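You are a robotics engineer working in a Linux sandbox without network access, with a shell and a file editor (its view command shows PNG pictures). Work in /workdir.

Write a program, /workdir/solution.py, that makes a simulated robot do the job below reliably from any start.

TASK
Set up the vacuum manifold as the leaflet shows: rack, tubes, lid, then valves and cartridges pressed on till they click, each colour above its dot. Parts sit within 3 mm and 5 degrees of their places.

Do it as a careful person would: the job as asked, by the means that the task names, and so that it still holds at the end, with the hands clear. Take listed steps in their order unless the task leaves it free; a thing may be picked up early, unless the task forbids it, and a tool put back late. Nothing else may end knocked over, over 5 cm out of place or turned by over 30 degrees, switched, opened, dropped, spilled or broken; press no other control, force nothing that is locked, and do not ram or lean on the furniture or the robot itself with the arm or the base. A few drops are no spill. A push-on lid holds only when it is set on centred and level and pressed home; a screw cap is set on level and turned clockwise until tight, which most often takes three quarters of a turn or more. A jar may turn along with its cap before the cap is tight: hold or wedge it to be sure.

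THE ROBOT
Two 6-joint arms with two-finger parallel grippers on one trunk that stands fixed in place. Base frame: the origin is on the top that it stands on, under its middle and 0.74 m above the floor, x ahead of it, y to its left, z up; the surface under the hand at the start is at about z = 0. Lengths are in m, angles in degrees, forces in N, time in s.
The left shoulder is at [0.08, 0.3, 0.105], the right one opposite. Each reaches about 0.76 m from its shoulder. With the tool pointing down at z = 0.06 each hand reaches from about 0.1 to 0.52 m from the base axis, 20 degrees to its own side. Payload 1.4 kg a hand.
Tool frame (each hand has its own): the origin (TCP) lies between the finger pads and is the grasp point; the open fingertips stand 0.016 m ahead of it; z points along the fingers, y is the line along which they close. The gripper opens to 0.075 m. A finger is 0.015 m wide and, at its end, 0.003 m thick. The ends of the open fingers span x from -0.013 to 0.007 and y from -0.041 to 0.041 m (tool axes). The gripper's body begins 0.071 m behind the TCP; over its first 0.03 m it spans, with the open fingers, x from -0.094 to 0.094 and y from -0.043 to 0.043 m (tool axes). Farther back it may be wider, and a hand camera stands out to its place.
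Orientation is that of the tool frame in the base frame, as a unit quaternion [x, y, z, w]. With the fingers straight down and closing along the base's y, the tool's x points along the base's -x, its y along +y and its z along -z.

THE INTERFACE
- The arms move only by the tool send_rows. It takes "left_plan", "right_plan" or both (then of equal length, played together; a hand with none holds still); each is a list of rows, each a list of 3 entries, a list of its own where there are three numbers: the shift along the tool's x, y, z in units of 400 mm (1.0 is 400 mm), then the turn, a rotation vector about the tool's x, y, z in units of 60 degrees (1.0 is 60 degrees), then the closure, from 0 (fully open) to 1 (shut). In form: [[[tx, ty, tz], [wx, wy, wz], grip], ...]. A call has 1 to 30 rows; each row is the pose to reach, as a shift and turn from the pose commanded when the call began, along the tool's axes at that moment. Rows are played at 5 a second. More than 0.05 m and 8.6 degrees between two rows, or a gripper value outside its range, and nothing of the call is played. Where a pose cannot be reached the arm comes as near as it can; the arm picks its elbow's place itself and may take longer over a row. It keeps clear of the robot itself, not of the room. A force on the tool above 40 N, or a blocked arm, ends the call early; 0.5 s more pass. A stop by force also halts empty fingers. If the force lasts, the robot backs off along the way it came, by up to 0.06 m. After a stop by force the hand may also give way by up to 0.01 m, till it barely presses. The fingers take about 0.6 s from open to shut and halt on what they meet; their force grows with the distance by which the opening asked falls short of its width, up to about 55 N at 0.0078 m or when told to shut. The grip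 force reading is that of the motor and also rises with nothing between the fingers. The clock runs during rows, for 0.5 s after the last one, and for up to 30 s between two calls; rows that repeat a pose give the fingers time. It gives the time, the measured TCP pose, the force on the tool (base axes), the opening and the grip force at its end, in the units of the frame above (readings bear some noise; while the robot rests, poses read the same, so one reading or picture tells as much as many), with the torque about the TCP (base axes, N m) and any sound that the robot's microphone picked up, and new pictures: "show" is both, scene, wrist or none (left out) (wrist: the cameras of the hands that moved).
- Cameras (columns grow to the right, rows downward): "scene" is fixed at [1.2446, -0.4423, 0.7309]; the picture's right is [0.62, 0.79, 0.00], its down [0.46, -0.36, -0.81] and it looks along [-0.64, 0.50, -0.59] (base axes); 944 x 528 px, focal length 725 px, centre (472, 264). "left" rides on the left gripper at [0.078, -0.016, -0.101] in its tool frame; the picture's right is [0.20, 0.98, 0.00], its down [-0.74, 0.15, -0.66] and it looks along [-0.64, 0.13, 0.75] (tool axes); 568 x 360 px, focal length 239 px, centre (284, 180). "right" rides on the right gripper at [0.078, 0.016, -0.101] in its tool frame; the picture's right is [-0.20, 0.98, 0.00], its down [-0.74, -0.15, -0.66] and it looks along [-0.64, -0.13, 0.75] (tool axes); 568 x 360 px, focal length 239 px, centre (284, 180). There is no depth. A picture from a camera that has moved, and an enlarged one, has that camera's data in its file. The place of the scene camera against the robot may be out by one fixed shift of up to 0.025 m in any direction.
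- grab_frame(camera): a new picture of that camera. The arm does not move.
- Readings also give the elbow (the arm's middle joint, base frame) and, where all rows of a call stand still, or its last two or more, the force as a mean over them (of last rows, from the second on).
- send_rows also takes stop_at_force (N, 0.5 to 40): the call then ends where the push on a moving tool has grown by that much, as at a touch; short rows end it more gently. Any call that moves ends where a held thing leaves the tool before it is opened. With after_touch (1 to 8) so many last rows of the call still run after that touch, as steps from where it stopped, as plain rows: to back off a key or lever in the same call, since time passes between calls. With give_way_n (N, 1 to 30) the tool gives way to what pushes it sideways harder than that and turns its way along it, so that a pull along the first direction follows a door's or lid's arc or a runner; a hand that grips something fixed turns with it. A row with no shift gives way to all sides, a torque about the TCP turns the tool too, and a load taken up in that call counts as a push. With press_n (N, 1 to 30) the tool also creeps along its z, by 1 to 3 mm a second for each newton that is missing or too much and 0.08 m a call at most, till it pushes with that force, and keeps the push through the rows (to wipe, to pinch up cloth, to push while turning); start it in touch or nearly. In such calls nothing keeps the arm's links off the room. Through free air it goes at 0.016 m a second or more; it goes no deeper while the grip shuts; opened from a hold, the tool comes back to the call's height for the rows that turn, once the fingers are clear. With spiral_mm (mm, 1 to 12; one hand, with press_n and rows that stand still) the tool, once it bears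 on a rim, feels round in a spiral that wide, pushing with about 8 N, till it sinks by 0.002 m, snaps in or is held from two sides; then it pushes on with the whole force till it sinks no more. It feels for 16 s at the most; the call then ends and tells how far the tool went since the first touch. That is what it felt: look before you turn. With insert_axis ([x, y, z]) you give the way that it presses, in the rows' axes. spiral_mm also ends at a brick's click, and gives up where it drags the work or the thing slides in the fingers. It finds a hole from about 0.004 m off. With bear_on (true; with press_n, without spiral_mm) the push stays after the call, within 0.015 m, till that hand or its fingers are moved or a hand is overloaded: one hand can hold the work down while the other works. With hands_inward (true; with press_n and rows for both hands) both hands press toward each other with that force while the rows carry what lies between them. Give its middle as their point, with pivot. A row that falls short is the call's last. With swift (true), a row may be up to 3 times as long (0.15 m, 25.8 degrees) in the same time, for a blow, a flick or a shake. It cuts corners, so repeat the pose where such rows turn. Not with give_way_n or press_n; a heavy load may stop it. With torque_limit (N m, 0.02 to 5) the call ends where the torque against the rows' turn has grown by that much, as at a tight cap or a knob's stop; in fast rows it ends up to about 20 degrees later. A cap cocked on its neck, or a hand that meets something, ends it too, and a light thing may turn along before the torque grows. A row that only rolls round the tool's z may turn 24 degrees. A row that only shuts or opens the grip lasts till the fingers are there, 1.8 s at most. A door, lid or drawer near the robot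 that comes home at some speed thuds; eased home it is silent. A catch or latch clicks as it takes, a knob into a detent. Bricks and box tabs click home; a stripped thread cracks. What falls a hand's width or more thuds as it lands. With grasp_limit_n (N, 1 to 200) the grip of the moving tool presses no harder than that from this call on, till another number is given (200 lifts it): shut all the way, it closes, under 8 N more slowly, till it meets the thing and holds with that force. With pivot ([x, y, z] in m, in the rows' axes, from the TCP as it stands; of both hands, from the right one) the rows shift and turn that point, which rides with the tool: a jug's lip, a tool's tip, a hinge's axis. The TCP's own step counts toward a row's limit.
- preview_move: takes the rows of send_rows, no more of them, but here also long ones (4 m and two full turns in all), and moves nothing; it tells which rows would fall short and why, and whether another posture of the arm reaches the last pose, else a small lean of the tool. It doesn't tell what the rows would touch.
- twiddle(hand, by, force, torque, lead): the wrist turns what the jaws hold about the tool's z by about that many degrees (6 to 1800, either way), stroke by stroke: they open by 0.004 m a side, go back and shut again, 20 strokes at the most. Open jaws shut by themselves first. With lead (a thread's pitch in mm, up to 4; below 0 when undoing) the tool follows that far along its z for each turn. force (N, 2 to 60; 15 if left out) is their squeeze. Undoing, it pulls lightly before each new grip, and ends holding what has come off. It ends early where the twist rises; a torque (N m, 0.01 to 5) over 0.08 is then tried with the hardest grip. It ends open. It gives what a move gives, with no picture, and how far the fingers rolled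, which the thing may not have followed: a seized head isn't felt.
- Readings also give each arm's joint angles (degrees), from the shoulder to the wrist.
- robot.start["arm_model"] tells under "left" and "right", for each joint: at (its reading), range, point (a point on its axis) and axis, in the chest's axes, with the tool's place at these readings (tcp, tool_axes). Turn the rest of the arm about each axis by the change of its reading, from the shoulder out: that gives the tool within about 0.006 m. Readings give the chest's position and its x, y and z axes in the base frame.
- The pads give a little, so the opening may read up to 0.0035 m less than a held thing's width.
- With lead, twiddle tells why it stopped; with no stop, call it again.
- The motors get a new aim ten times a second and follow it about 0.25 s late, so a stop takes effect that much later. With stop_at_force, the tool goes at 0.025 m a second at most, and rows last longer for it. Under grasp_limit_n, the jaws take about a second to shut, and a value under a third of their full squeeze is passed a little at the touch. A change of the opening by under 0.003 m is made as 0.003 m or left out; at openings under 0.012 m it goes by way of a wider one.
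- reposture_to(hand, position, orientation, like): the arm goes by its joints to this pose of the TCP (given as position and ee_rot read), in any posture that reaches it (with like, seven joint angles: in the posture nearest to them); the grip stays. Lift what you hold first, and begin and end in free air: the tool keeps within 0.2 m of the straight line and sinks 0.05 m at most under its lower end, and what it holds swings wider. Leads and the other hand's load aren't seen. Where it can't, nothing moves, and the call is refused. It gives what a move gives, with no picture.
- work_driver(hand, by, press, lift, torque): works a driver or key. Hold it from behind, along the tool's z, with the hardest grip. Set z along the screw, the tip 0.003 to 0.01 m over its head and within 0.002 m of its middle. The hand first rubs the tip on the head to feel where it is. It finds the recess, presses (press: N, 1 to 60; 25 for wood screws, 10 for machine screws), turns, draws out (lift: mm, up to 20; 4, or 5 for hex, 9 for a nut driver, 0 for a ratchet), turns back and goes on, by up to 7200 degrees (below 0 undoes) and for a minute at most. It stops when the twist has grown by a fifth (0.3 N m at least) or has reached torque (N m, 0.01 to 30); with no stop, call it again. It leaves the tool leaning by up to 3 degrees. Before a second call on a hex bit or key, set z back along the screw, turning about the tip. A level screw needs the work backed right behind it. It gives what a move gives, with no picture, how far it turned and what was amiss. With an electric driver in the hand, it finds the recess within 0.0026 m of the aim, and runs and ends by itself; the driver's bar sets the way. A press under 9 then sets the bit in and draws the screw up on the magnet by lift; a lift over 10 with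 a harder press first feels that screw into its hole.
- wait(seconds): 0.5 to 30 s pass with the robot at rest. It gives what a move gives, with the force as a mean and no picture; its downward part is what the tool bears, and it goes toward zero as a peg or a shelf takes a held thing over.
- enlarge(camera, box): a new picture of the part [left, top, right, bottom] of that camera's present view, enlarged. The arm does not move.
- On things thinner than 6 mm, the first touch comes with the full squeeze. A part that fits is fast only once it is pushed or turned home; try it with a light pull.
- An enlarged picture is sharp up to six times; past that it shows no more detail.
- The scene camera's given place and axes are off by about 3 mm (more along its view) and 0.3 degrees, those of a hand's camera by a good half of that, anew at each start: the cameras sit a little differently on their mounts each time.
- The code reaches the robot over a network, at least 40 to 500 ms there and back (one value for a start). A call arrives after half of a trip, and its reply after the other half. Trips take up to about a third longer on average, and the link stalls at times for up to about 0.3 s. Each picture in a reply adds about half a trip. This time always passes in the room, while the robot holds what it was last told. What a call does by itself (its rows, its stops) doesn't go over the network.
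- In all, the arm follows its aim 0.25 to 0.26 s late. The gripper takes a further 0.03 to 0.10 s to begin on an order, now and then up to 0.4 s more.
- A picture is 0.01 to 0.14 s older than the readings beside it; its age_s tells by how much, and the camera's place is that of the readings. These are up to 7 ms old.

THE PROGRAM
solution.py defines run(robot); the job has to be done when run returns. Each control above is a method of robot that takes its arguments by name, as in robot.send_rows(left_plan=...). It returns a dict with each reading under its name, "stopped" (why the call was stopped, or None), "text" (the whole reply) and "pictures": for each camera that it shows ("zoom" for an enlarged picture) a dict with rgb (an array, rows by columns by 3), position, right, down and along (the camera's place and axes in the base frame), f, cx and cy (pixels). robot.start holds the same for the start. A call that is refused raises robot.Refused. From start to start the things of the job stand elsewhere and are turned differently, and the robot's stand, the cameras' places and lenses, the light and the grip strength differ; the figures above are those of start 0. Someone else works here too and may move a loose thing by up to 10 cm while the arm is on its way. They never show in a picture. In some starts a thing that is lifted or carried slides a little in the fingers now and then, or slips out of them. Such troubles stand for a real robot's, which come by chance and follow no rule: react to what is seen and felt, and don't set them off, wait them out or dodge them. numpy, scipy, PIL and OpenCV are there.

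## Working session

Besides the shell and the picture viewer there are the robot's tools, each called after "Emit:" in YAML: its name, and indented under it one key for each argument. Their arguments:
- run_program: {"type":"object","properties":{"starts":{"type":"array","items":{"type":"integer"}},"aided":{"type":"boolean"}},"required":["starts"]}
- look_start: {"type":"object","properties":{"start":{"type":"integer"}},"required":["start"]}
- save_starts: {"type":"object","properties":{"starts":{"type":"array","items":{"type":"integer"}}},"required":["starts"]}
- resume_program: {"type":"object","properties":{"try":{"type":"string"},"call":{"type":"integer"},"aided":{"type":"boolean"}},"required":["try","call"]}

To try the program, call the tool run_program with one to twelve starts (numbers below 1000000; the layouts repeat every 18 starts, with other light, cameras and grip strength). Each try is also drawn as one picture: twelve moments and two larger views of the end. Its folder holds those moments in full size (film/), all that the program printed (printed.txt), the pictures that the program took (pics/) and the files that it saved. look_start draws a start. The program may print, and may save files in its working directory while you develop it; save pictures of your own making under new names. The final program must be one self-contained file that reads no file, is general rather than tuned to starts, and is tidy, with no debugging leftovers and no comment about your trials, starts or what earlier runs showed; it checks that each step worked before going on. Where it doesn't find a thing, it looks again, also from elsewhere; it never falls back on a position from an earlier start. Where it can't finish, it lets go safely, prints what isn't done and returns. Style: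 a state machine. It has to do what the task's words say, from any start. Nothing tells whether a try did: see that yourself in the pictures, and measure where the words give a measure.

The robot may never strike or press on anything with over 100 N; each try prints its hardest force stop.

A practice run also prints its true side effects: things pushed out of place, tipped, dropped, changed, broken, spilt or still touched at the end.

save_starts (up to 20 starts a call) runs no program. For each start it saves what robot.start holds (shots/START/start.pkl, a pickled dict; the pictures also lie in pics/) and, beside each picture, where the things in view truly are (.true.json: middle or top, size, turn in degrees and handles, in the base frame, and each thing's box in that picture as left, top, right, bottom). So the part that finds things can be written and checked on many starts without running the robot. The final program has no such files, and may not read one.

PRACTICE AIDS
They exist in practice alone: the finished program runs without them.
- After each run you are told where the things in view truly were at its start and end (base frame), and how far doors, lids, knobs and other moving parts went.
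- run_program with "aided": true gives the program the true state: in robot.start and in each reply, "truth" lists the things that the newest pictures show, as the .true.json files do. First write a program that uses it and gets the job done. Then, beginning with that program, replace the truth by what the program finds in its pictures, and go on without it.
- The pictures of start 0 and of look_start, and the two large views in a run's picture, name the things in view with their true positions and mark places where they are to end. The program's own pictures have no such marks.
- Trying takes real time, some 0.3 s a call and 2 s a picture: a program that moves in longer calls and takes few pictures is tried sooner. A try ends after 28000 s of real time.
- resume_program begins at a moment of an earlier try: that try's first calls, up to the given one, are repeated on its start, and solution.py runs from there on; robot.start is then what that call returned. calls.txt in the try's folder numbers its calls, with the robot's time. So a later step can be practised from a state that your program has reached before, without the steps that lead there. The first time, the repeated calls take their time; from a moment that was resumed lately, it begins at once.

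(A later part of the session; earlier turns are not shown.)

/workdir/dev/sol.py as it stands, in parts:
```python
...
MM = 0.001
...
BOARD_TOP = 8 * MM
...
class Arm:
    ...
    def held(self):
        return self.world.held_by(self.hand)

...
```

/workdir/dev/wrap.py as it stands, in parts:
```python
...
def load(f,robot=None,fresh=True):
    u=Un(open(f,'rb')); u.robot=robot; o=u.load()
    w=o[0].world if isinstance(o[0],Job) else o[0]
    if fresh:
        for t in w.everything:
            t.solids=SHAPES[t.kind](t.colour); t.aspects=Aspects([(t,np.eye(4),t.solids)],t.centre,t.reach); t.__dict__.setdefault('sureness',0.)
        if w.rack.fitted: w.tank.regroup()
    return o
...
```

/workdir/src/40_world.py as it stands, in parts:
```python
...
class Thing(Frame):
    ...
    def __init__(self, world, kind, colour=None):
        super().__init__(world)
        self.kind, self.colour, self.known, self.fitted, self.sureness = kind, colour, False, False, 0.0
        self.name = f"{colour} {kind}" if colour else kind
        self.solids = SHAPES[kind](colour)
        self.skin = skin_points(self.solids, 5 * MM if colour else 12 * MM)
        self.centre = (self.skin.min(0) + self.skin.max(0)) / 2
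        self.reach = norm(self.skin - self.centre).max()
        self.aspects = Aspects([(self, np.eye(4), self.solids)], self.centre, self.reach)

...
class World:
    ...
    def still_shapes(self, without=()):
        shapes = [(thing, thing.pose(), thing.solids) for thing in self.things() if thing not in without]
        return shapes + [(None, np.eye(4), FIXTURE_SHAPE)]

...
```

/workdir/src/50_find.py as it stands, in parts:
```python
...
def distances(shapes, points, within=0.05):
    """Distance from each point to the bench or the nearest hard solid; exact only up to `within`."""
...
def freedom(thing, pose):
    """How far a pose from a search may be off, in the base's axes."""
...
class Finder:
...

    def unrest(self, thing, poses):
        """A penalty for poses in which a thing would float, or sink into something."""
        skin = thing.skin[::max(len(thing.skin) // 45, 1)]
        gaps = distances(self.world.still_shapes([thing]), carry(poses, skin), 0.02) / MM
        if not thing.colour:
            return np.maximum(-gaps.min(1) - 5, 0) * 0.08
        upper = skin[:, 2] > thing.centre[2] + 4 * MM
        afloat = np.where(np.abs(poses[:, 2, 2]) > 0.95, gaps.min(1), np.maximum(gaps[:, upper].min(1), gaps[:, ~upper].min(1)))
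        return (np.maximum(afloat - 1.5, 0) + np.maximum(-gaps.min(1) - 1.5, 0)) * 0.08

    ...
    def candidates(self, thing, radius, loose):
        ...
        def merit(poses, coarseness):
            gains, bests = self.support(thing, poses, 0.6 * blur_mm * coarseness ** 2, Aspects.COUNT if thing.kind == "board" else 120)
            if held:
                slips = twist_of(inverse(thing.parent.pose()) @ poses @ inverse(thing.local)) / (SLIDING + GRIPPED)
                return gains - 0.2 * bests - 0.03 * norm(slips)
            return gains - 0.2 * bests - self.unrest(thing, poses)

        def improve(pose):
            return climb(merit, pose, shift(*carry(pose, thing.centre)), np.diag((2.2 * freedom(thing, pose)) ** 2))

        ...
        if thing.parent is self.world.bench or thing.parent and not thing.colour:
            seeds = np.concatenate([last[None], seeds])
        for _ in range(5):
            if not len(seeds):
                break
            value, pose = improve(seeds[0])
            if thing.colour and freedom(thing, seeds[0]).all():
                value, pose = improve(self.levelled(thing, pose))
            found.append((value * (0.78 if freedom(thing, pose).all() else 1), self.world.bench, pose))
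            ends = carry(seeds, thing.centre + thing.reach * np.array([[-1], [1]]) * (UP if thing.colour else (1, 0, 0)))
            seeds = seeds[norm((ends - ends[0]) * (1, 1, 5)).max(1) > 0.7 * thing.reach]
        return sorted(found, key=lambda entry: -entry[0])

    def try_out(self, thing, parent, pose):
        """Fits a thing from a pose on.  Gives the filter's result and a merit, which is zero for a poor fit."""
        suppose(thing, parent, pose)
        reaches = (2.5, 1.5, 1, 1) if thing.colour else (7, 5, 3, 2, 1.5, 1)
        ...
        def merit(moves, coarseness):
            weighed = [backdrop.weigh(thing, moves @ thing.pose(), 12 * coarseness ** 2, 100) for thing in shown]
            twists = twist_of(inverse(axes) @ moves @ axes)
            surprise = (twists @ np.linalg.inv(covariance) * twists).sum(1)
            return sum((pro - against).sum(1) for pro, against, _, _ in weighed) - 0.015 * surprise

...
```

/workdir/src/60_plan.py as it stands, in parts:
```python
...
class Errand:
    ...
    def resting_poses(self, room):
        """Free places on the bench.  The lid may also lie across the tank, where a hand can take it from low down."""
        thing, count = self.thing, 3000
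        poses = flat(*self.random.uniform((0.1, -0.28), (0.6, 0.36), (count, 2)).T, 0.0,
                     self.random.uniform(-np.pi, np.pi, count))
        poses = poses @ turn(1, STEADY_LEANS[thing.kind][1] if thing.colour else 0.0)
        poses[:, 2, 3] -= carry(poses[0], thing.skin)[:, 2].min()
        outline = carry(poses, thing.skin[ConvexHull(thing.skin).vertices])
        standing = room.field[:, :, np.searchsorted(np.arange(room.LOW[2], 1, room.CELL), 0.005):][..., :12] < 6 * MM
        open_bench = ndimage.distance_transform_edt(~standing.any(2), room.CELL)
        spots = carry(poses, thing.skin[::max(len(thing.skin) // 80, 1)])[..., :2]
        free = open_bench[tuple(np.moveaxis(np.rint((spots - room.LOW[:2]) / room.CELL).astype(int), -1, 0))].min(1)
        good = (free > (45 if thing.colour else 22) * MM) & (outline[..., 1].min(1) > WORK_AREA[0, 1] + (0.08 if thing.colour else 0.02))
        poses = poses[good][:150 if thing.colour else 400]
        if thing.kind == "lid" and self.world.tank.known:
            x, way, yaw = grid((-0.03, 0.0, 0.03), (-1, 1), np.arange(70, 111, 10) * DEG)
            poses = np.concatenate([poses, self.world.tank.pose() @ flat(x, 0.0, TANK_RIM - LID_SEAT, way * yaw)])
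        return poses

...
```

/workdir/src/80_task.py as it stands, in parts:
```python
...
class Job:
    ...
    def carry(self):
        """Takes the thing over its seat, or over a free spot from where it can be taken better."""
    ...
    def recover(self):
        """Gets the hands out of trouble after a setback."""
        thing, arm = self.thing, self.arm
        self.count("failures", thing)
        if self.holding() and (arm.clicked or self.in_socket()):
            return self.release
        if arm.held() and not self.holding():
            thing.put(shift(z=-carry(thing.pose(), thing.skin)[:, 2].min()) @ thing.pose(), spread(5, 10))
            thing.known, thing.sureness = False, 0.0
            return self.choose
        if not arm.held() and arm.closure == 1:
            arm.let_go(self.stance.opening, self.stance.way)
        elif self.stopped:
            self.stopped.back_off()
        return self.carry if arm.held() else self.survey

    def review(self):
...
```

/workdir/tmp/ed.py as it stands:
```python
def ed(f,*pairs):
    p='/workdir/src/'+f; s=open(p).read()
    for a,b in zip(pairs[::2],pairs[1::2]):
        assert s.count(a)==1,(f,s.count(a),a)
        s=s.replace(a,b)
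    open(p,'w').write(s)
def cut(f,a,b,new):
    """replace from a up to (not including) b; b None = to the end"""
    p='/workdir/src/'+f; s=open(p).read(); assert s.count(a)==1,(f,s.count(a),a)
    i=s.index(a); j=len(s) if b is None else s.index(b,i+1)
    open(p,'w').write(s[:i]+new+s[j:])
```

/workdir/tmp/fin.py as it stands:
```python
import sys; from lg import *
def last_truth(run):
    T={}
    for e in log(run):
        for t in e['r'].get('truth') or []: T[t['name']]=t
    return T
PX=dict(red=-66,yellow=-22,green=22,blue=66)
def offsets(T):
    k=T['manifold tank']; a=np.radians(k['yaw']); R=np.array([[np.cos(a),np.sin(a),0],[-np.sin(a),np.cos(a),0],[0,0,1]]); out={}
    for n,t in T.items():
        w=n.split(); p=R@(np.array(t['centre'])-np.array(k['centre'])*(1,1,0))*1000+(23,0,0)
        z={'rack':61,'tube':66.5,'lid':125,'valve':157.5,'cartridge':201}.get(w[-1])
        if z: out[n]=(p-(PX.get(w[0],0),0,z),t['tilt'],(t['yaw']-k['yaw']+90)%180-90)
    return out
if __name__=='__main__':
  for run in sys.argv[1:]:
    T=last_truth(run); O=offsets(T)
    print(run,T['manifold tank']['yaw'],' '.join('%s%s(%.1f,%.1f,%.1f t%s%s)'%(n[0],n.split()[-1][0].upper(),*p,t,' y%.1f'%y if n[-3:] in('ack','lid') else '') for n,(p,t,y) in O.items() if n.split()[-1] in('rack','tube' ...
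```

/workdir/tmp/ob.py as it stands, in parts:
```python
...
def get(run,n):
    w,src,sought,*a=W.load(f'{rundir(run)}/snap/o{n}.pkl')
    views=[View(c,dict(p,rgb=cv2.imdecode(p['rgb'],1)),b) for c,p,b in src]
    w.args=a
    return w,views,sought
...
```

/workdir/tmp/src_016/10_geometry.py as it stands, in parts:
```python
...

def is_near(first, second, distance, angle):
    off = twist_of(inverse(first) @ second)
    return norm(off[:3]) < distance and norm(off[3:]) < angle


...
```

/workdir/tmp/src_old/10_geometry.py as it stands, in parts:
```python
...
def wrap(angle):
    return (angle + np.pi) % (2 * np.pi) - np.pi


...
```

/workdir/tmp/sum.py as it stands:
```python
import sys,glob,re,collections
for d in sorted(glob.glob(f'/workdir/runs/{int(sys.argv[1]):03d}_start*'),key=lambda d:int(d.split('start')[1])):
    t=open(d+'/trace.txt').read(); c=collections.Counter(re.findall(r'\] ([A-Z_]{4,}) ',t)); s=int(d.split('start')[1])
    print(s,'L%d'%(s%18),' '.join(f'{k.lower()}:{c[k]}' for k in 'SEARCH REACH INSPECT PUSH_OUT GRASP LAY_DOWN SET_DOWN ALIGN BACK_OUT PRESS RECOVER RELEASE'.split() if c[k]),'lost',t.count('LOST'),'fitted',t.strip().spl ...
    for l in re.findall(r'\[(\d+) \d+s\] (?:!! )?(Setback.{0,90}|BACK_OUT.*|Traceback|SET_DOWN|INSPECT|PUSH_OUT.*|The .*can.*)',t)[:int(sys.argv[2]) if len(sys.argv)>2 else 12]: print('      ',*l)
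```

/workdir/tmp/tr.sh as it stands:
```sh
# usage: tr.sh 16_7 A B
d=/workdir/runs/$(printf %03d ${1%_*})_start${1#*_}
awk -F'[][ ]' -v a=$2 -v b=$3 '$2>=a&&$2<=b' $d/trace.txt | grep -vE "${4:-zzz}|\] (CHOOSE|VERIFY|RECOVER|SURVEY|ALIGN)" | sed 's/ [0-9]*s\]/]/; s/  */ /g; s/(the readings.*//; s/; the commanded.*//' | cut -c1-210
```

Emit:
run_program:
  starts: [40,43,46,48,49,50,51]
  aided: true

```text
start 40: the program ran to its end; ended at 1353 s after 562 calls; force stops 0; side effects: none; picture: runs/017_start40/film.png
truly, at the start (base frame, m): manifold tank middle [0.605, 0.026, 0.062], turned 11.0 degrees; collection rack middle [0.55, 0.172, 0.057], turned 0.0 degrees; manifold lid middle [0.22, 0.289, 0.027], turned -67.0 degrees; red collection tube middle [0.316, 0.082, 0.058], turned 0.0 degrees; yellow collection tube middle [0.212, 0.082, 0.058], turned 0.0 degrees; green collection tube middle [0.368, 0.082, 0.058], turned 0.0 degrees; blue collection tube middle [0.264, 0.082, 0.058], turned 0.0 degrees; red flow valve middle [0.27, -0.067, 0.023], turned 104.0 degrees; red extraction cartridge middle [0.455, 0.085, 0.009], turned -13.0 degrees; yellow flow valve middle [0.351, -0.009, 0.023], turned -126.0 degrees; yellow extraction cartridge middle [0.235, -0.011, 0.021], turned 91.0 degrees; green flow valve middle [0.306, -0.085, 0.015], turned -51.0 degrees; green extraction cartridge middle [0.249, 0.051, 0.017], turned 86.0 degrees; blue flow valve middle [0.159, 0.043, 0.015], turned 37.0 degrees; blue extraction cartridge middle [0.375, -0.128, 0.009], turned -33.0 degrees; lid board middle [0.55, 0.24, 0.004], turned 0.0 degrees
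truly, at the end (base frame, m): manifold tank middle [0.605, 0.026, 0.062], turned 11.0 degrees; collection rack middle [0.584, 0.021, 0.061], turned 12.0 degrees; manifold lid middle [0.583, 0.022, 0.125], turned 11.0 degrees; red collection tube middle [0.519, 0.007, 0.067], turned -43.0 degrees; yellow collection tube middle [0.563, 0.016, 0.067], turned -50.0 degrees; green collection tube middle [0.605, 0.026, 0.067], turned -1.0 degrees; blue collection tube middle [0.649, 0.034, 0.067], turned -15.0 degrees; red flow valve middle [0.518, 0.009, 0.157], turned 125.0 degrees; red extraction cartridge middle [0.518, 0.009, 0.201], turned 14.0 degrees; yellow flow valve middle [0.561, 0.017, 0.158], turned 176.0 degrees; yellow extraction cartridge middle [0.561, 0.017, 0.201], turned -110.0 degrees; green flow valve middle [0.604, 0.026, 0.157], turned -51.0 degrees; green extraction cartridge middle [0.605, 0.026, 0.201], turned 129.0 degrees; blue flow valve middle [0.648, 0.035, 0.158], turned 49.0 degrees; blue extraction cartridge middle [0.648, 0.035, 0.201], turned 34.0 degrees; spectrophotometer wavelength dial middle [0.226, 0.745, 0.215], turned to -0.0 degrees (shut 0.0, open 150.0)
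truly, parts that move: spectrophotometer wavelength dial turns from 0 (shut) to 150 (open) degrees: -0 at the start, -0 to -0 on the way, -0 at the end
The manifold is set up.

start 43: the program ran to its end; ended at 1417 s after 550 calls; force stops 0; side effects: none; picture: runs/017_start43/film.png
truly, at the start (base frame, m): manifold tank middle [0.47, 0.0, 0.062], turned 0.0 degrees; collection rack middle [0.459, 0.147, 0.057], turned 29.0 degrees; manifold lid middle [0.47, 0.322, 0.035], turned 164.0 degrees; red collection tube middle [0.216, 0.082, 0.058], turned 0.0 degrees; yellow collection tube middle [0.112, 0.082, 0.058], turned 0.0 degrees; green collection tube middle [0.268, 0.082, 0.058], turned 0.0 degrees; blue collection tube middle [0.164, 0.082, 0.058], turned 0.0 degrees; red flow valve middle [0.19, -0.096, 0.015], turned 67.0 degrees; red extraction cartridge middle [0.285, 0.173, 0.009], turned -101.0 degrees; yellow flow valve middle [0.261, -0.105, 0.015], turned 137.0 degrees; yellow extraction cartridge middle [0.126, 0.044, 0.017], turned -91.0 degrees; green flow valve middle [0.167, -0.008, 0.023], turned -168.0 degrees; green extraction cartridge middle [0.216, 0.02, 0.045], turned 0.0 degrees; blue flow valve middle [0.32, 0.106, 0.015], turned -96.0 degrees; blue extraction cartridge middle [0.021, 0.115, 0.009], turned 65.0 degrees; lid board middle [0.45, 0.24, 0.004], turned 0.0 degrees
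truly, at the end (base frame, m): manifold tank middle [0.47, 0.0, 0.062], turned 0.0 degrees; collection rack middle [0.446, -0.001, 0.061], turned 0.0 degrees; manifold lid middle [0.448, 0.001, 0.125], turned 0.0 degrees; red collection tube middle [0.379, -0.001, 0.067], turned 39.0 degrees; yellow collection tube middle [0.424, 0.0, 0.067], turned -69.0 degrees; green collection tube middle [0.468, -0.001, 0.067], turned 38.0 degrees; blue collection tube middle [0.512, 0.0, 0.067], turned 18.0 degrees; red flow valve middle [0.382, 0.001, 0.157], turned 58.0 degrees; red extraction cartridge middle [0.382, 0.0, 0.201], turned 124.0 degrees; yellow flow valve middle [0.426, 0.001, 0.157], turned 106.0 degrees; yellow extraction cartridge middle [0.426, 0.001, 0.201], turned 58.0 degrees; green flow valve middle [0.47, 0.0, 0.158], turned 131.0 degrees; green extraction cartridge middle [0.47, 0.0, 0.201], turned -51.0 degrees; blue flow valve middle [0.514, 0.0, 0.158], turned -56.0 degrees; blue extraction cartridge middle [0.514, 0.0, 0.201], turned 47.0 degrees; spectrophotometer wavelength dial middle [0.126, 0.745, 0.215], turned to -0.0 degrees (shut 0.0, open 150.0)
truly, parts that move: spectrophotometer wavelength dial turns from 0 (shut) to 150 (open) degrees: -0 at the start, -0 to -0 on the way, -0 at the end
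The manifold is set up.

start 46: the program ran to its end; ended at 1326 s after 561 calls; force stops 0; side effects: none; picture: runs/017_start46/film.png
truly, at the start (base frame, m): manifold tank middle [0.57, 0.0, 0.062], turned 0.0 degrees; collection rack middle [0.579, 0.174, 0.057], turned 124.0 degrees; manifold lid middle [0.209, 0.289, 0.027], turned 74.0 degrees; red collection tube middle [0.316, 0.082, 0.058], turned 0.0 degrees; yellow collection tube middle [0.212, 0.082, 0.058], turned 0.0 degrees; green collection tube middle [0.368, 0.082, 0.058], turned 0.0 degrees; blue collection tube middle [0.264, 0.082, 0.058], turned 0.0 degrees; red flow valve middle [0.244, -0.068, 0.023], turned 68.0 degrees; red extraction cartridge middle [0.173, -0.13, 0.009], turned -45.0 degrees; yellow flow valve middle [0.408, -0.045, 0.009], turned 99.0 degrees; yellow extraction cartridge middle [0.264, 0.02, 0.045], turned 0.0 degrees; green flow valve middle [0.22, -0.1, 0.015], turned -169.0 degrees; green extraction cartridge middle [0.316, 0.02, 0.045], turned 0.0 degrees; blue flow valve middle [0.469, -0.099, 0.015], turned 45.0 degrees; blue extraction cartridge middle [0.431, 0.071, 0.009], turned 177.0 degrees; lid board middle [0.54, 0.243, 0.004], turned -1.0 degrees
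truly, at the end (base frame, m): manifold tank middle [0.57, 0.0, 0.062], turned 0.0 degrees; collection rack middle [0.548, -0.001, 0.061], turned 180.0 degrees; manifold lid middle [0.548, 0.0, 0.125], turned 0.0 degrees; red collection tube middle [0.482, -0.001, 0.067], turned 33.0 degrees; yellow collection tube middle [0.527, -0.001, 0.067], turned -69.0 degrees; green collection tube middle [0.571, -0.002, 0.067], turned -59.0 degrees; blue collection tube middle [0.615, -0.001, 0.067], turned -20.0 degrees; red flow valve middle [0.482, 0.0, 0.157], turned 79.0 degrees; red extraction cartridge middle [0.482, 0.0, 0.201], turned 51.0 degrees; yellow flow valve middle [0.526, 0.0, 0.157], turned -115.0 degrees; yellow extraction cartridge middle [0.526, 0.0, 0.201], turned -19.0 degrees; green flow valve middle [0.57, 0.0, 0.158], turned -159.0 degrees; green extraction cartridge middle [0.57, 0.0, 0.201], turned -105.0 degrees; blue flow valve middle [0.614, 0.0, 0.158], turned 44.0 degrees; blue extraction cartridge middle [0.614, 0.0, 0.201], turned -86.0 degrees
truly, parts that move: spectrophotometer wavelength dial turns from 0 (shut) to 150 (open) degrees: -0 at the start, -0 to -0 on the way, -0 at the end; cuvette drawer slides from 0 (shut) to 368 (open) mm: 0 at the start, 0 to 0 on the way, 0 at the end
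The manifold is set up.

start 48: the program ran to its end; ended at 1546 s after 623 calls; force stops 0; side effects: none; picture: runs/017_start48/film.png
truly, at the start (base frame, m): manifold tank middle [0.59, -0.049, 0.062], turned 175.0 degrees; collection rack middle [0.55, 0.172, 0.057], turned 0.0 degrees; manifold lid middle [0.55, 0.295, 0.035], turned 0.0 degrees; red collection tube middle [0.316, 0.082, 0.058], turned 0.0 degrees; yellow collection tube middle [0.212, 0.082, 0.058], turned 0.0 degrees; green collection tube middle [0.368, 0.082, 0.058], turned 0.0 degrees; blue collection tube middle [0.264, 0.082, 0.058], turned 0.0 degrees; red flow valve middle [0.216, -0.105, 0.015], turned -24.0 degrees; red extraction cartridge middle [0.609, 0.074, 0.009], turned 20.0 degrees; yellow flow valve middle [0.369, -0.007, 0.023], turned -45.0 degrees; yellow extraction cartridge middle [0.264, 0.02, 0.045], turned 0.0 degrees; green flow valve middle [0.265, -0.116, 0.008], turned 1.0 degrees; green extraction cartridge middle [0.28, 0.044, 0.017], turned 91.0 degrees; blue flow valve middle [0.168, 0.076, 0.015], turned -131.0 degrees; blue extraction cartridge middle [0.389, 0.152, 0.009], turned -111.0 degrees; lid board middle [0.55, 0.24, 0.004], turned 0.0 degrees
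truly, at the end (base frame, m): manifold tank middle [0.59, -0.049, 0.062], turned 175.0 degrees; collection rack middle [0.612, -0.052, 0.061], turned -5.0 degrees; manifold lid middle [0.614, -0.05, 0.125], turned 175.0 degrees; red collection tube middle [0.678, -0.059, 0.067], turned -24.0 degrees; yellow collection tube middle [0.633, -0.054, 0.067], turned -39.0 degrees; green collection tube middle [0.589, -0.051, 0.067], turned -44.0 degrees; blue collection tube middle [0.545, -0.046, 0.067], turned -62.0 degrees; red flow valve middle [0.68, -0.057, 0.158], turned 33.0 degrees; red extraction cartridge middle [0.68, -0.057, 0.201], turned 144.0 degrees; yellow flow valve middle [0.636, -0.052, 0.158], turned -114.0 degrees; yellow extraction cartridge middle [0.636, -0.052, 0.201], turned -19.0 degrees; green flow valve middle [0.592, -0.048, 0.157], turned 154.0 degrees; green extraction cartridge middle [0.592, -0.049, 0.201], turned 26.0 degrees; blue flow valve middle [0.548, -0.044, 0.157], turned -142.0 degrees; blue extraction cartridge middle [0.548, -0.044, 0.201], turned 133.0 degrees
truly, parts that move: spectrophotometer wavelength dial turns from 0 (shut) to 150 (open) degrees: -0 at the start, -0 to -0 on the way, -0 at the end
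The manifold is set up.

start 49: the program ran to its end; ended at 1415 s after 604 calls; force stops 0; side effects: none; picture: runs/017_start49/film.png
truly, at the start (base frame, m): manifold tank middle [0.584, 0.002, 0.062], turned 2.0 degrees; collection rack middle [0.543, 0.153, 0.057], turned -162.0 degrees; manifold lid middle [0.385, 0.338, 0.031], turned 175.0 degrees; red collection tube middle [0.316, 0.082, 0.058], turned 0.0 degrees; yellow collection tube middle [0.212, 0.082, 0.058], turned 0.0 degrees; green collection tube middle [0.368, 0.082, 0.058], turned 0.0 degrees; blue collection tube middle [0.264, 0.082, 0.058], turned 0.0 degrees; red flow valve middle [0.261, -0.073, 0.023], turned -3.0 degrees; red extraction cartridge middle [0.116, 0.055, 0.009], turned 166.0 degrees; yellow extraction cartridge middle [0.264, 0.02, 0.045], turned 0.0 degrees; green flow valve middle [0.219, -0.013, 0.023], turned 43.0 degrees; green extraction cartridge middle [0.316, 0.02, 0.045], turned 0.0 degrees; blue flow valve middle [0.359, 0.224, 0.015], turned -48.0 degrees; blue extraction cartridge middle [0.158, -0.122, 0.009], turned 151.0 degrees; lid board middle [0.536, 0.259, 0.004], turned 3.0 degrees; cartridge board middle [0.29, 0.02, 0.023], turned 0.0 degrees
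truly, at the end (base frame, m): manifold tank middle [0.584, 0.002, 0.062], turned 2.0 degrees; collection rack middle [0.56, 0.002, 0.061], turned -179.0 degrees; manifold lid middle [0.56, 0.002, 0.125], turned 2.0 degrees; red collection tube middle [0.494, 0.0, 0.067], turned -52.0 degrees; yellow collection tube middle [0.539, 0.001, 0.067], turned -69.0 degrees; green collection tube middle [0.583, 0.002, 0.067], turned -59.0 degrees; blue collection tube middle [0.627, 0.004, 0.067], turned -20.0 degrees; red flow valve middle [0.494, -0.001, 0.158], turned 6.0 degrees; red extraction cartridge middle [0.494, -0.001, 0.201], turned 123.0 degrees; yellow flow valve middle [0.538, 0.001, 0.157], turned 72.0 degrees; yellow extraction cartridge middle [0.538, 0.001, 0.201], turned -173.0 degrees; green flow valve middle [0.582, 0.002, 0.158], turned -18.0 degrees; green extraction cartridge middle [0.582, 0.002, 0.201], turned -109.0 degrees; blue flow valve middle [0.626, 0.004, 0.158], turned -58.0 degrees; blue extraction cartridge middle [0.626, 0.004, 0.201], turned 141.0 degrees; spectrophotometer wavelength dial middle [0.226, 0.745, 0.215], turned to -0.0 degrees (shut 0.0, open 150.0)
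truly, parts that move: spectrophotometer wavelength dial turns from 0 (shut) to 150 (open) degrees: -0 at the start, -0 to -0 on the way, -0 at the end
The manifold is set up.

start 50: the program ran to its end; ended at 575 s after 274 calls; force stops 2, the hardest at 40 N; side effects: wj lid is still touched; picture: runs/017_start50/film.png
truly, at the start (base frame, m): manifold tank middle [0.632, -0.03, 0.062], turned -8.0 degrees; collection rack middle [0.55, 0.172, 0.057], turned 0.0 degrees; manifold lid middle [0.55, 0.295, 0.035], turned 0.0 degrees; red collection tube middle [0.304, 0.088, 0.058], turned 4.0 degrees; yellow collection tube middle [0.2, 0.081, 0.058], turned 4.0 degrees; green collection tube middle [0.356, 0.091, 0.058], turned 4.0 degrees; blue collection tube middle [0.252, 0.085, 0.058], turned 4.0 degrees; red flow valve middle [0.193, -0.089, 0.008], turned 51.0 degrees; red extraction cartridge middle [0.406, 0.033, 0.009], turned 4.0 degrees; yellow flow valve middle [0.365, -0.076, 0.015], turned 175.0 degrees; yellow extraction cartridge middle [0.235, -0.036, 0.028], turned 168.0 degrees; green flow valve middle [0.224, -0.114, 0.015], turned -51.0 degrees; green extraction cartridge middle [0.308, 0.026, 0.045], turned 4.0 degrees; blue flow valve middle [0.277, 0.21, 0.015], turned 84.0 degrees; blue extraction cartridge middle [0.118, 0.004, 0.009], turned 4.0 degrees; lid board middle [0.55, 0.24, 0.004], turned 0.0 degrees
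truly, at the end (base frame, m): manifold tank middle [0.632, -0.03, 0.062], turned -8.0 degrees; collection rack middle [0.608, -0.027, 0.061], turned -8.0 degrees; manifold lid middle [0.554, 0.295, 0.034], turned 0.0 degrees; red collection tube middle [0.542, -0.017, 0.067], turned -62.0 degrees; yellow collection tube middle [0.586, -0.024, 0.067], turned -65.0 degrees; green collection tube middle [0.63, -0.031, 0.067], turned -25.0 degrees; blue collection tube middle [0.674, -0.037, 0.067], turned -27.0 degrees; red flow valve middle [0.193, -0.089, 0.008], turned 51.0 degrees; red extraction cartridge middle [0.406, 0.033, 0.009], turned 4.0 degrees; yellow flow valve middle [0.365, -0.076, 0.015], turned 175.0 degrees; yellow extraction cartridge middle [0.234, -0.037, 0.028], turned 168.0 degrees; green flow valve middle [0.224, -0.114, 0.015], turned -51.0 degrees; green extraction cartridge middle [0.307, 0.026, 0.045], turned 4.0 degrees; blue flow valve middle [0.277, 0.21, 0.015], turned 84.0 degrees; blue extraction cartridge middle [0.118, 0.004, 0.009], turned 4.0 degrees; lid board middle [0.55, 0.24, 0.004], turned 0.0 degrees
truly, parts that move: spectrophotometer wavelength dial turns from 0 (shut) to 150 (open) degrees: -0 at the start, -0 to -0 on the way, -0 at the end
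Setback: the fingers don't get to the lid
Setback: the fingers don't get to the lid
Setback: the fingers don't get to the lid
Setback: the fingers don't get to the lid
Setback: the left arm stopped in row 4 (left hand): the force on the tool passed its limit at 40 N (the readings are from after the stop); the commanded pose is now the measured one
Setback: the fingers don't get to the lid
Setback: the left arm stopped in row 4 (left hand): the force on the tool passed its limit at 40 N (the readings are from after the stop); the commanded pose is now the measured one
Setback: the fingers don't get to the lid

start 51: the program ran to its end; ended at 1210 s after 587 calls; force stops 0; side effects: none; picture: runs/017_start51/film.png
truly, at the start (base frame, m): manifold tank middle [0.629, 0.002, 0.062], turned 6.0 degrees; collection rack middle [0.532, 0.143, 0.057], turned -170.0 degrees; manifold lid middle [0.542, 0.341, 0.035], turned -158.0 degrees; red collection tube middle [0.316, 0.082, 0.058], turned 0.0 degrees; yellow collection tube middle [0.212, 0.082, 0.058], turned 0.0 degrees; green collection tube middle [0.368, 0.082, 0.058], turned 0.0 degrees; blue collection tube middle [0.264, 0.082, 0.058], turned 0.0 degrees; red flow valve middle [0.255, -0.098, 0.015], turned -49.0 degrees; red extraction cartridge middle [0.154, 0.016, 0.009], turned -174.0 degrees; yellow flow valve middle [0.432, -0.056, 0.015], turned -67.0 degrees; yellow extraction cartridge middle [0.264, 0.02, 0.045], turned 0.0 degrees; green flow valve middle [0.308, -0.101, 0.015], turned 61.0 degrees; green extraction cartridge middle [0.316, 0.02, 0.045], turned 0.0 degrees; blue flow valve middle [0.308, 0.24, 0.015], turned -117.0 degrees; blue extraction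 cartridge middle [0.151, -0.101, 0.009], turned -94.0 degrees; lid board middle [0.55, 0.24, 0.004], turned 0.0 degrees
truly, at the end (base frame, m): manifold tank middle [0.629, 0.002, 0.062], turned 6.0 degrees; collection rack middle [0.605, 0.0, 0.061], turned -174.0 degrees; manifold lid middle [0.606, 0.0, 0.125], turned 6.0 degrees; red collection tube middle [0.539, -0.007, 0.067], turned -51.0 degrees; yellow collection tube middle [0.582, -0.002, 0.067], turned -60.0 degrees; green collection tube middle [0.627, 0.002, 0.067], turned -50.0 degrees; blue collection tube middle [0.67, 0.006, 0.067], turned -10.0 degrees; red flow valve middle [0.54, -0.007, 0.157], turned -48.0 degrees; red extraction cartridge middle [0.54, -0.007, 0.201], turned 123.0 degrees; yellow flow valve middle [0.584, -0.003, 0.157], turned -68.0 degrees; yellow extraction cartridge middle [0.584, -0.003, 0.201], turned 81.0 degrees; green flow valve middle [0.628, 0.002, 0.158], turned 19.0 degrees; green extraction cartridge middle [0.628, 0.002, 0.201], turned -154.0 degrees; blue flow valve middle [0.672, 0.006, 0.158], turned 172.0 degrees; blue extraction cartridge middle [0.672, 0.006, 0.201], turned 138.0 degrees; spectrophotometer wavelength dial middle [0.226, 0.745, 0.215], turned to -0.0 degrees (shut 0.0, open 150.0)
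truly, parts that move: spectrophotometer wavelength dial turns from 0 (shut) to 150 (open) degrees: -0 at the start, -0 to -0 on the way, -0 at the end
The manifold is set up.
```

```bash
cd /workdir/tmp; python3 sum.py 17; sh tr.sh 17_50 205 250; python3 fin.py 17_40 17_43 17_46 17_48 17_49 17_51
```

```text
40 L4 search:1 reach:19 inspect:3 push_out:3 grasp:16 lay_down:2 align:14 press:8 release:14 lost 0 fitted 14 [562 1353s  real 2351 cpu 205
       424 PUSH_OUT  green cartridge@bench [253.6  50.1  16.9] l87.3 y-172.3 left stroke [-96.    0.2   0. ] cost 6.2 
       428 INSPECT
       439 PUSH_OUT  green cartridge@bench [237.9  48.2  16.9] l87.4 y-175.3 left stroke [-96.    0.2   0. ] cost 5.5 
       442 INSPECT
       448 PUSH_OUT  yellow cartridge@bench [236.9  -9.4  19.8] l87.9 y-170.2 left stroke [-86.    0.1   0. ] cost 5.2 
       452 INSPECT
43 L7 search:1 reach:18 inspect:1 grasp:17 lay_down:3 align:14 press:8 release:14 lost 0 fitted 14 [550 1416s  real 2505 cpu 196
       455 INSPECT
46 L10 search:1 reach:18 inspect:1 push_out:1 grasp:17 lay_down:3 align:14 press:8 release:14 lost 0 fitted 14 [561 1326s  real 2295 cpu 195
       317 PUSH_OUT  yellow valve@bench [403.8 -45.9   7.8] l90.0 y2.8 right stroke [   0. -107.    0.] cost 6.5 
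       321 INSPECT
48 L12 search:1 reach:21 inspect:2 push_out:2 grasp:19 lay_down:5 align:14 press:8 release:14 lost 0 fitted 14 [623 1545s  real 2767 cpu 198
       525 PUSH_OUT  green cartridge@bench [277.6  42.2  16.4] l87.2 y177.7 left stroke [-126.    -0.3    0. ] cost 7.2 
       531 INSPECT
       541 PUSH_OUT  green cartridge@bench [214.8  42.7  16.8] l87.2 y179.0 left stroke [-66.   -0.2   0. ] cost 5.9 
       544 INSPECT
49 L13 search:2 reach:23 inspect:3 push_out:1 grasp:18 lay_down:4 align:14 press:8 release:14 lost 1 fitted 14 [604 1415s  real 2532 cpu 232
       267 INSPECT
       271 INSPECT
       313 PUSH_OUT  yellow valve@bench [432.7 -31.9   7.7] l90.1 y15.7 right stroke [ -38.6 -141.9    0. ] cost 6.2 
       317 INSPECT
50 L14 search:1 reach:14 grasp:13 align:5 recover:8 release:5 lost 0 fitted 5 [274 575s  real 939 cpu 98
       222 Setback: the fingers don't get to the lid
       229 Setback: the fingers don't get to the lid
       238 Setback: the fingers don't get to the lid
       245 Setback: the fingers don't get to the lid
       250 Setback: the left arm stopped in row 4 (left hand): the force on the tool passed its limit at 40 
       259 Setback: the fingers don't get to the lid
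       265 Setback: the left arm stopped in row 4 (left hand): the force on the tool passed its limit at 40 
       274 Setback: the fingers don't get to the lid
51 L15 search:1 reach:18 grasp:18 lay_down:4 align:14 press:8 release:14 lost 0 fitted 14 [587 1210s  real 2269 cpu 188
[206] settle 0.9 in 1
[206] RELEASE off [-0.2 -1. 15.5 -0.1 -0.1 -0. ] 
[212] look 2.6s right hand [ 0.2 0.6 -1.5] 
[212] REACH lid 
[216] look 2.1s left hand [-0. 0. -0.] lid@bench [539.1 304. 24.5] l2.0 y1.3;
[216] REACH lid 
[219] look 1.0s left hand [ 0. -0. -0.] 
[219] GRASP lid@bench [539.1 304. 24.5] l2.0 y1.3 left slant 60 at [-10.5 0. 50.3] open 46 cost 0.8 q [ -0. 13. 127. -19. -2. 1.] 
[219] settle 0.8 in 0
[222] settle 8.8 in 2
[222] !! Setback: the fingers don't get to the lid
[222] REACH lid 
[225] look 0.9s left hand [ 0. -0. -0.] 
[225] GRASP lid@bench [539.1 304. 24.5] l2.0 y1.3 left slant 60 at [-10.5 -0. 50.3] open 46 cost 1.0 q [ -0. 13. 127. -19. -2. 1.] 
[226] settle 0.7 in 1
[229] settle 9.6 in 2
[229] !! Setback: the fingers don't get to the lid
[229] REACH lid 
[234] look 0.9s left hand [ 0. -0. -0.] 
[234] GRASP lid@bench [539.1 304. 24.5] l2.0 y1.3 left slant 60 at [-10.5 -0. 50.3] open 46 cost 1.6 q [ -0. 13. 127. -19. -2. 1.] 
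[235] settle 1.0 in 1
[238] settle 10.9 in 2
[238] !! Setback: the fingers don't get to the lid
[238] REACH lid 
[241] look 1.1s left hand [ 1.4 -1.1 -1.8] 
[241] GRASP lid@bench [540.5 304.7 23.9] l2.1 y1.5 left slant 54 at [-50.1 0. 51.3] open 46 cost 1.6 q [ -0. 6. 130. -8. -3. 1.] 
[242] settle 0.9 in 1
[245] settle 8.9 in 2
[245] !! Setback: the fingers don't get to the lid
[245] REACH lid 
[248] look 0.8s left hand [ 0. -0. -0.] 
[248] GRASP lid@bench [540.5 304.7 23.9] l2.1 y1.5 left slant 60 at [-10.5 -0. 50.3] open 46 cost 1.0 q [ -0. 13. 127. -19. -2. 1.] 
[249] settle 0.5 in 1
[250] send_rows TEXT [] stopped in row 4 (left hand): the force on the tool passed its limit at 40 N 
[250] !! Setback: the left arm stopped in row 4 (left hand): the force on the tool passed its limit at 40 N 
17_40 11.0 cR(1.4,-0.9,0.0 t0 y1.0) mL(0.6,0.3,0.0 t0 y0.0) rT(1.0,-2.2,0.5 t0) yT(1.9,-1.8,0.5 t0) gT(1.0,0.0,0.5 t0) bT(1.7,-0.5,0.5 t0)
17_43 0.0 cR(-1.0,-1.0,0.0 t0 y0.0) mL(1.0,1.0,0.0 t0 y0.0) rT(-2.0,-1.0,0.5 t0) yT(-1.0,0.0,0.5 t0) gT(-1.0,-1.0,0.5 t0) bT(-1.0,0.0,0.5 t0)
17_46 0.0 cR(1.0,-1.0,0.0 t0 y0.0) mL(1.0,0.0,0.0 t0 y0.0) rT(1.0,-1.0,0.5 t0) yT(2.0,-1.0,0.5 t0) gT(2.0,-2.0,0.5 t0) bT(2.0,-1.0,0.5 t0)
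17_48 175.0 cR(0.8,1.1,0.0 t0 y0.0) mL(-1.0,-1.1,0.0 t0 y0.0) rT(0.5,2.3,0.5 t0) yT(1.7,1.2,0.5 t0) gT(1.8,2.1,0.5 t0) bT(2.1,0.9,0.5 t0)
17_49 2.0 cR(-1.0,0.8,0.0 t0 y-1.0) mL(-1.0,0.8,0.0 t0 y0.0) rT(-1.0,1.1,0.5 t0) yT(-0.0,0.6,0.5 t0) gT(0.0,0.0,0.5 t0) bT(0.0,0.5,0.5 t0)
17_51 6.0 cR(-1.1,0.5,0.0 t0 y0.0) mL(-0.1,0.4,0.0 t0 y0.0) rT(-1.4,0.5,0.5 t0) yT(-2.2,0.9,0.5 t0) gT(-1.0,0.2,0.5 t0) bT(-1.8,-0.3,0.5 t0)
```

```bash
cd /workdir/tmp; grep -n "lid@" ../runs/017_start50/trace.txt | head -3 | cut -c1-250; python3 ob.py -p -q 17_50:216; python3 ob.py -v -m 17_50:216
```

```text
5:[15 31s]   look 2.7s left hand [-4.4 -2.5  2.9]  stand@bench [281.1  22.1  23. ] l0.0 y3.6; tank@bench [631.6 -32.   62.1] l0.0 y-8.3; lid@bench [548.9 294.2  34.6] l0.6 y0.2; rack@bench [549.6 170.9  58. ] l0.1 y0.3; leaflet@bench [894.2 208.6 130
104:[216 463s]   look 2.1s left hand [-0.  0. -0.]  lid@bench [539.1 304.   24.5] l2.0 y1.3;
107:[219 468s] GRASP  lid@bench [539.1 304.   24.5] l2.0 y1.3 left slant 60 at [-10.5   0.   50.3] open 46 cost 0.8 q [ -0.  13. 127. -19.  -2.   1.] 
17_50 216 0.0s ['lid@bench [546.8 294.6  35.1] l0.7 y0.1']
 cand lid 0.49 [537. 305.  21.] 1; 0.16 [423. 330.  35.] 1; 0.11 [438. 342.  28.] 9; -0.09 [434. 326.  22.] 5;
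 cand leaflet -0.04 [1032.  289.  130.] 0; -0.06 [887. 291. 130.] 0; -0.07 [832. 296. 130.] 0; -0.07 [1039.  246.  130.] 0;
found ['lid'] sure {'tank': 175, 'lid': 254, 'red valve': 24, 'yellow valve': 162, 'green valve': 34, 'blue valve': 151}
17_50 216 2.2s ['lid@bench [539.1 304.   24.5] l2.0 y1.3']
```

View /workdir/tmp/m.png

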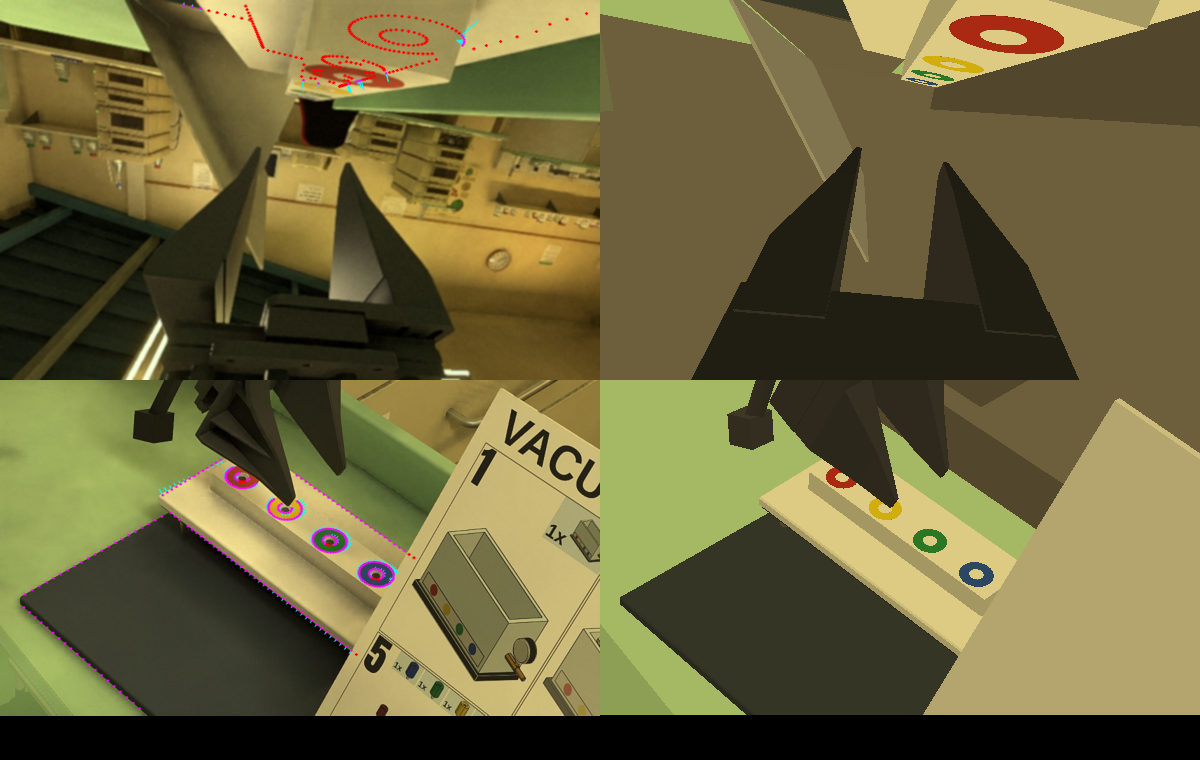

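```bash
cd /workdir/tmp; cat > e1.py <<'E'
from ed import *
cut('50_find.py','    def unrest(self','        upper =','''    def unrest(self, thing, poses, coarseness=0.0):
        """A penalty for poses in which a thing would float, or sink into something."""
        skin = thing.skin[::max(len(thing.skin) // 45, 1)] if thing.colour else thing.corners
        gaps = distances(self.world.still_shapes([thing]), carry(poses, skin), 0.02) / MM
        if not thing.colour:
            return np.maximum(np.abs(gaps.min(1)) - 2 - 3 * coarseness, 0) * 0.08
''')
ed('50_find.py','self.unrest(thing, poses)\n','self.unrest(thing, poses, coarseness)\n',
'''            found.append((value * (0.78 if freedom(thing, pose).all() else 1), self.world.bench, pose))
''','''            found.append((value * steadiness(pose), self.world.bench, pose))
''',
'''0.7 * thing.reach]
        return sorted''','''0.7 * thing.reach]
        if thing.parent is self.world.bench:
            best = max(value for value, _, _ in found)
            if merit(last[None], 1.0)[0] > 0.3 * best:
                found.append((best * steadiness(last) - self.unrest(thing, last[None])[0], thing.parent, last))
        return sorted''',
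'''        def improve(pose):''','''        def steadiness(pose):
            return 0.78 if thing.colour and freedom(thing, pose).all() else 1

        def improve(pose):''')
ed('40_world.py','''        self.centre = (self.skin''','''        self.corners = self.skin[ConvexHull(self.skin).vertices]
        self.centre = (self.skin''')
ed('60_plan.py','thing.skin[ConvexHull(thing.skin).vertices]','thing.corners')
ed('80_task.py','''        return self.carry if arm.held() else self.survey
''','''        if arm.held():
            return self.carry
        return self.inspect if self.errand and thing.known and self.tries["failures", thing] % 2 else self.survey
''')
E
python3 e1.py; cd ..; python3 build.py; cd tmp; python3 ob.py -v -q 17_50:216,219 16_7:405; python3 - <<'E'
from ob import *
w,_,_=get('17_50',216)
for t in w.large: print(t.name,len(t.skin),len(ConvexHull(t.skin).vertices))
E
```

```text
stand 1140 16
tank 1575 21
lid 564 16
rack 373 12
leaflet 1775 6
board 1650 8Traceback (most recent call last):
  File "/workdir/tmp/ob.py", line 28, in <module>
    else: print('found',[t.name for t in observe(w,views,sought,*w.args)],'sure',{t.name:round(t.sureness) for t in w.everything if t.sureness})
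                                         ~~~~~~~^^^^^^^^^^^^^^^^^^^^^^^^
  File "/workdir/dev/sol.py", line 1463, in observe
    found = seek(world, views, radii, [thing for thing in doubted if agreement[thing] > 0.4 or world.in_hand(thing)])
  File "/workdir/dev/sol.py", line 1433, in seek
    finder.find(thing, radii[thing], loose)
    ~~~~~~~~~~~^^^^^^^^^^^^^^^^^^^^^^^^^^^^
  File "/workdir/dev/sol.py", line 1309, in find
    world, candidates, merits = self.world, self.candidates(thing, radius, loose), []
                                            ~~~~~~~~~~~~~~~^^^^^^^^^^^^^^^^^^^^^^
  File "/workdir/tmp/ob.py", line 17, in cand
    c=oc(self,th,*a); print(' cand',th.name,*['%.2f %s %.0f;'%(m,(carry(P,th.centre)*1000).round(),lean_of(P)/DEG) for m,_,P in c[:4]]); return c
  File "/workdir/dev/sol.py", line 1276, in candidates
    seeds = seeds[np.argsort(-merit(seeds, 1.0))]
                              ~~~~~^^^^^^^^^^^^
  File "/workdir/dev/sol.py", line 1255, in merit
    return gains - 0.2 * bests - self.unrest(thing, poses, coarseness)
                                 ~~~~~~~~~~~^^^^^^^^^^^^^^^^^^^^^^^^^^
  File "/workdir/dev/sol.py", line 1189, in unrest
    skin = thing.skin[::max(len(thing.skin) // 45, 1)] if thing.colour else thing.corners
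                                                                            ^^^^^^^^^^^^^
AttributeError: 'Thing' object has no attribute 'corners'
```

```bash
cd /workdir/tmp; cat > e1.py <<'E'
from ed import *
cut('50_find.py','        skin = thing.skin[::max(len(thing.skin) // 45','        upper =','''        skin = thinned(thing.skin, 45) if thing.colour else np.vstack([thinned(thing.skin, 120), thing.corners])
        points = carry(poses, skin)
        gaps = distances(self.world.still_shapes([thing]), points, 0.02) / MM
        if not thing.colour:
            afloat = np.minimum(gaps, (points[..., 2] - BOARD_TOP) / MM).min(1)
            return np.maximum(np.maximum(afloat, -gaps.min(1)) - 2 - 3 * coarseness, 0) * 0.08
''')
ed('10_geometry.py','def is_near(','''def thinned(points, count):
    return points[::max(len(points) // count, 1)]


def is_near(''')
ed('60_plan.py','thing.skin[::max(len(thing.skin) // 80, 1)]','thinned(thing.skin, 80)')
s=open('/workdir/dev/wrap.py').read().replace("t.__dict__.setdefault('sureness',0.)","t.corners=t.skin[ConvexHull(t.skin).vertices]")
open('/workdir/dev/wrap.py','w').write(s)
E
python3 e1.py; cd ..; python3 build.py; cd tmp; python3 ob.py -v -q 17_50:216,219,15 16_7:405; ls *.py | tr '\n' ' '
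```

```text
 cand lid 0.57 [541. 302.  26.] 1; 0.15 [424. 328.  33.] 3; -0.14 [436. 317.  26.] 1; -0.14 [439. 312.  26.] 1;
 cand leaflet -0.03 [887. 294. 130.] 0; -0.06 [1019.  283.  130.] 0; -0.07 [835. 276. 130.] 0; -0.08 [1041.  245.  130.] 0;
found ['lid'] sure {'tank': 175, 'lid': 254, 'red valve': 24, 'yellow valve': 162, 'green valve': 34, 'blue valve': 151}
17_50 216 2.3s ['lid@bench [541.1 301.7  27.1] l1.7 y1.0']
 cand lid 0.59 [539. 303.  24.] 1; 0.04 [416. 328.  32.] 7; -0.10 [403. 339.  27.] 2; -0.13 [664. 332.  25.] 0;
found ['lid'] sure {'tank': 175, 'lid': 254, 'red valve': 24, 'yellow valve': 162, 'green valve': 34, 'blue valve': 151}
17_50 219 1.8s ['lid@bench [540.5 302.3  26.4] l1.8 y1.1']
 cand board 0.40 [552. 240.   4.] 0; -0.04 [608. 259.   4.] 0; -0.05 [836. 364.   4.] 0; -0.05 [669. 253.   4.] 0;
found ['board'] sure {'tank': 175, 'lid': 254}
17_50 15 2.9s ['stand@bench [281.1  22.1  23. ] l0.0 y3.6', 'tank@bench [631.6 -32.   62.1] l0.0 y-8.3', 'lid@bench [548.9 294.2  34.6] l0.6 y0.2', 'rack@bench [549.6 170.9  58. ] l0.1 y0.3', 'leaflet@bench [894.2 208.6 130. ] l0.0 y-4.1', 'board@bench [549.2 238.7   3.9] l0.0 y0.1']
 cand lid 1.05 [446.  20. 126.] 1; -0.01 [375.  88.  29.] 3; -0.05 [570. -11.  31.] 2; -0.12 [408.  89.  33.] 1;
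 cand board 0.10 [463. 244.   4.] 0; 0.10 [461. 241.   4.] 0; 0.10 [485. 216.   4.] 0; 0.02 [565. 265.   4.] 0;
found ['lid'] sure {'tank': 230, 'lid': 202, 'red valve': 156, 'yellow valve': 180, 'green valve': 162, 'blue valve': 232}
16_7 405 5.3s ['lid@bench [446.3  22.3 125.2] l0.8 y-12.7', 'red valve@hand [392.9   0.2 181.4] l1.3 y-52.2 [-0.3  0.  -1.8 -0.   0.8  0. ]', 'yellow valve@lid [424.9  26.8 157.9] l0.7 y-84.8', 'green valve@lid [467.8  17.  157.4] l0.7 y-91.3', 'blue valve@lid [510.6   7.4 157.4] l0.7 y-111.8']
an1.py an5.py an5b.py an6.py an7.py an8.py bd.py cal1.py cal2.py cal3.py cls.py col.py det.py det1.py det2.py det3.py dims.py dry.py e1.py ed.py ev.py exp004.py fin.py geo.py geo2.py grid.py lay.py leaf.py lg.py mm.py mont.py moved.py np.py ob.py p11.py p11b.py p7.py pi.py plan.py pr.py ps.py raw.py reg.py sheet.py st.py sum.py surv.py surv2.py sv.py sz.py tg.py tri.py vo.py wall.py wall2.py wall3.py wall4.py wall5.py 
```

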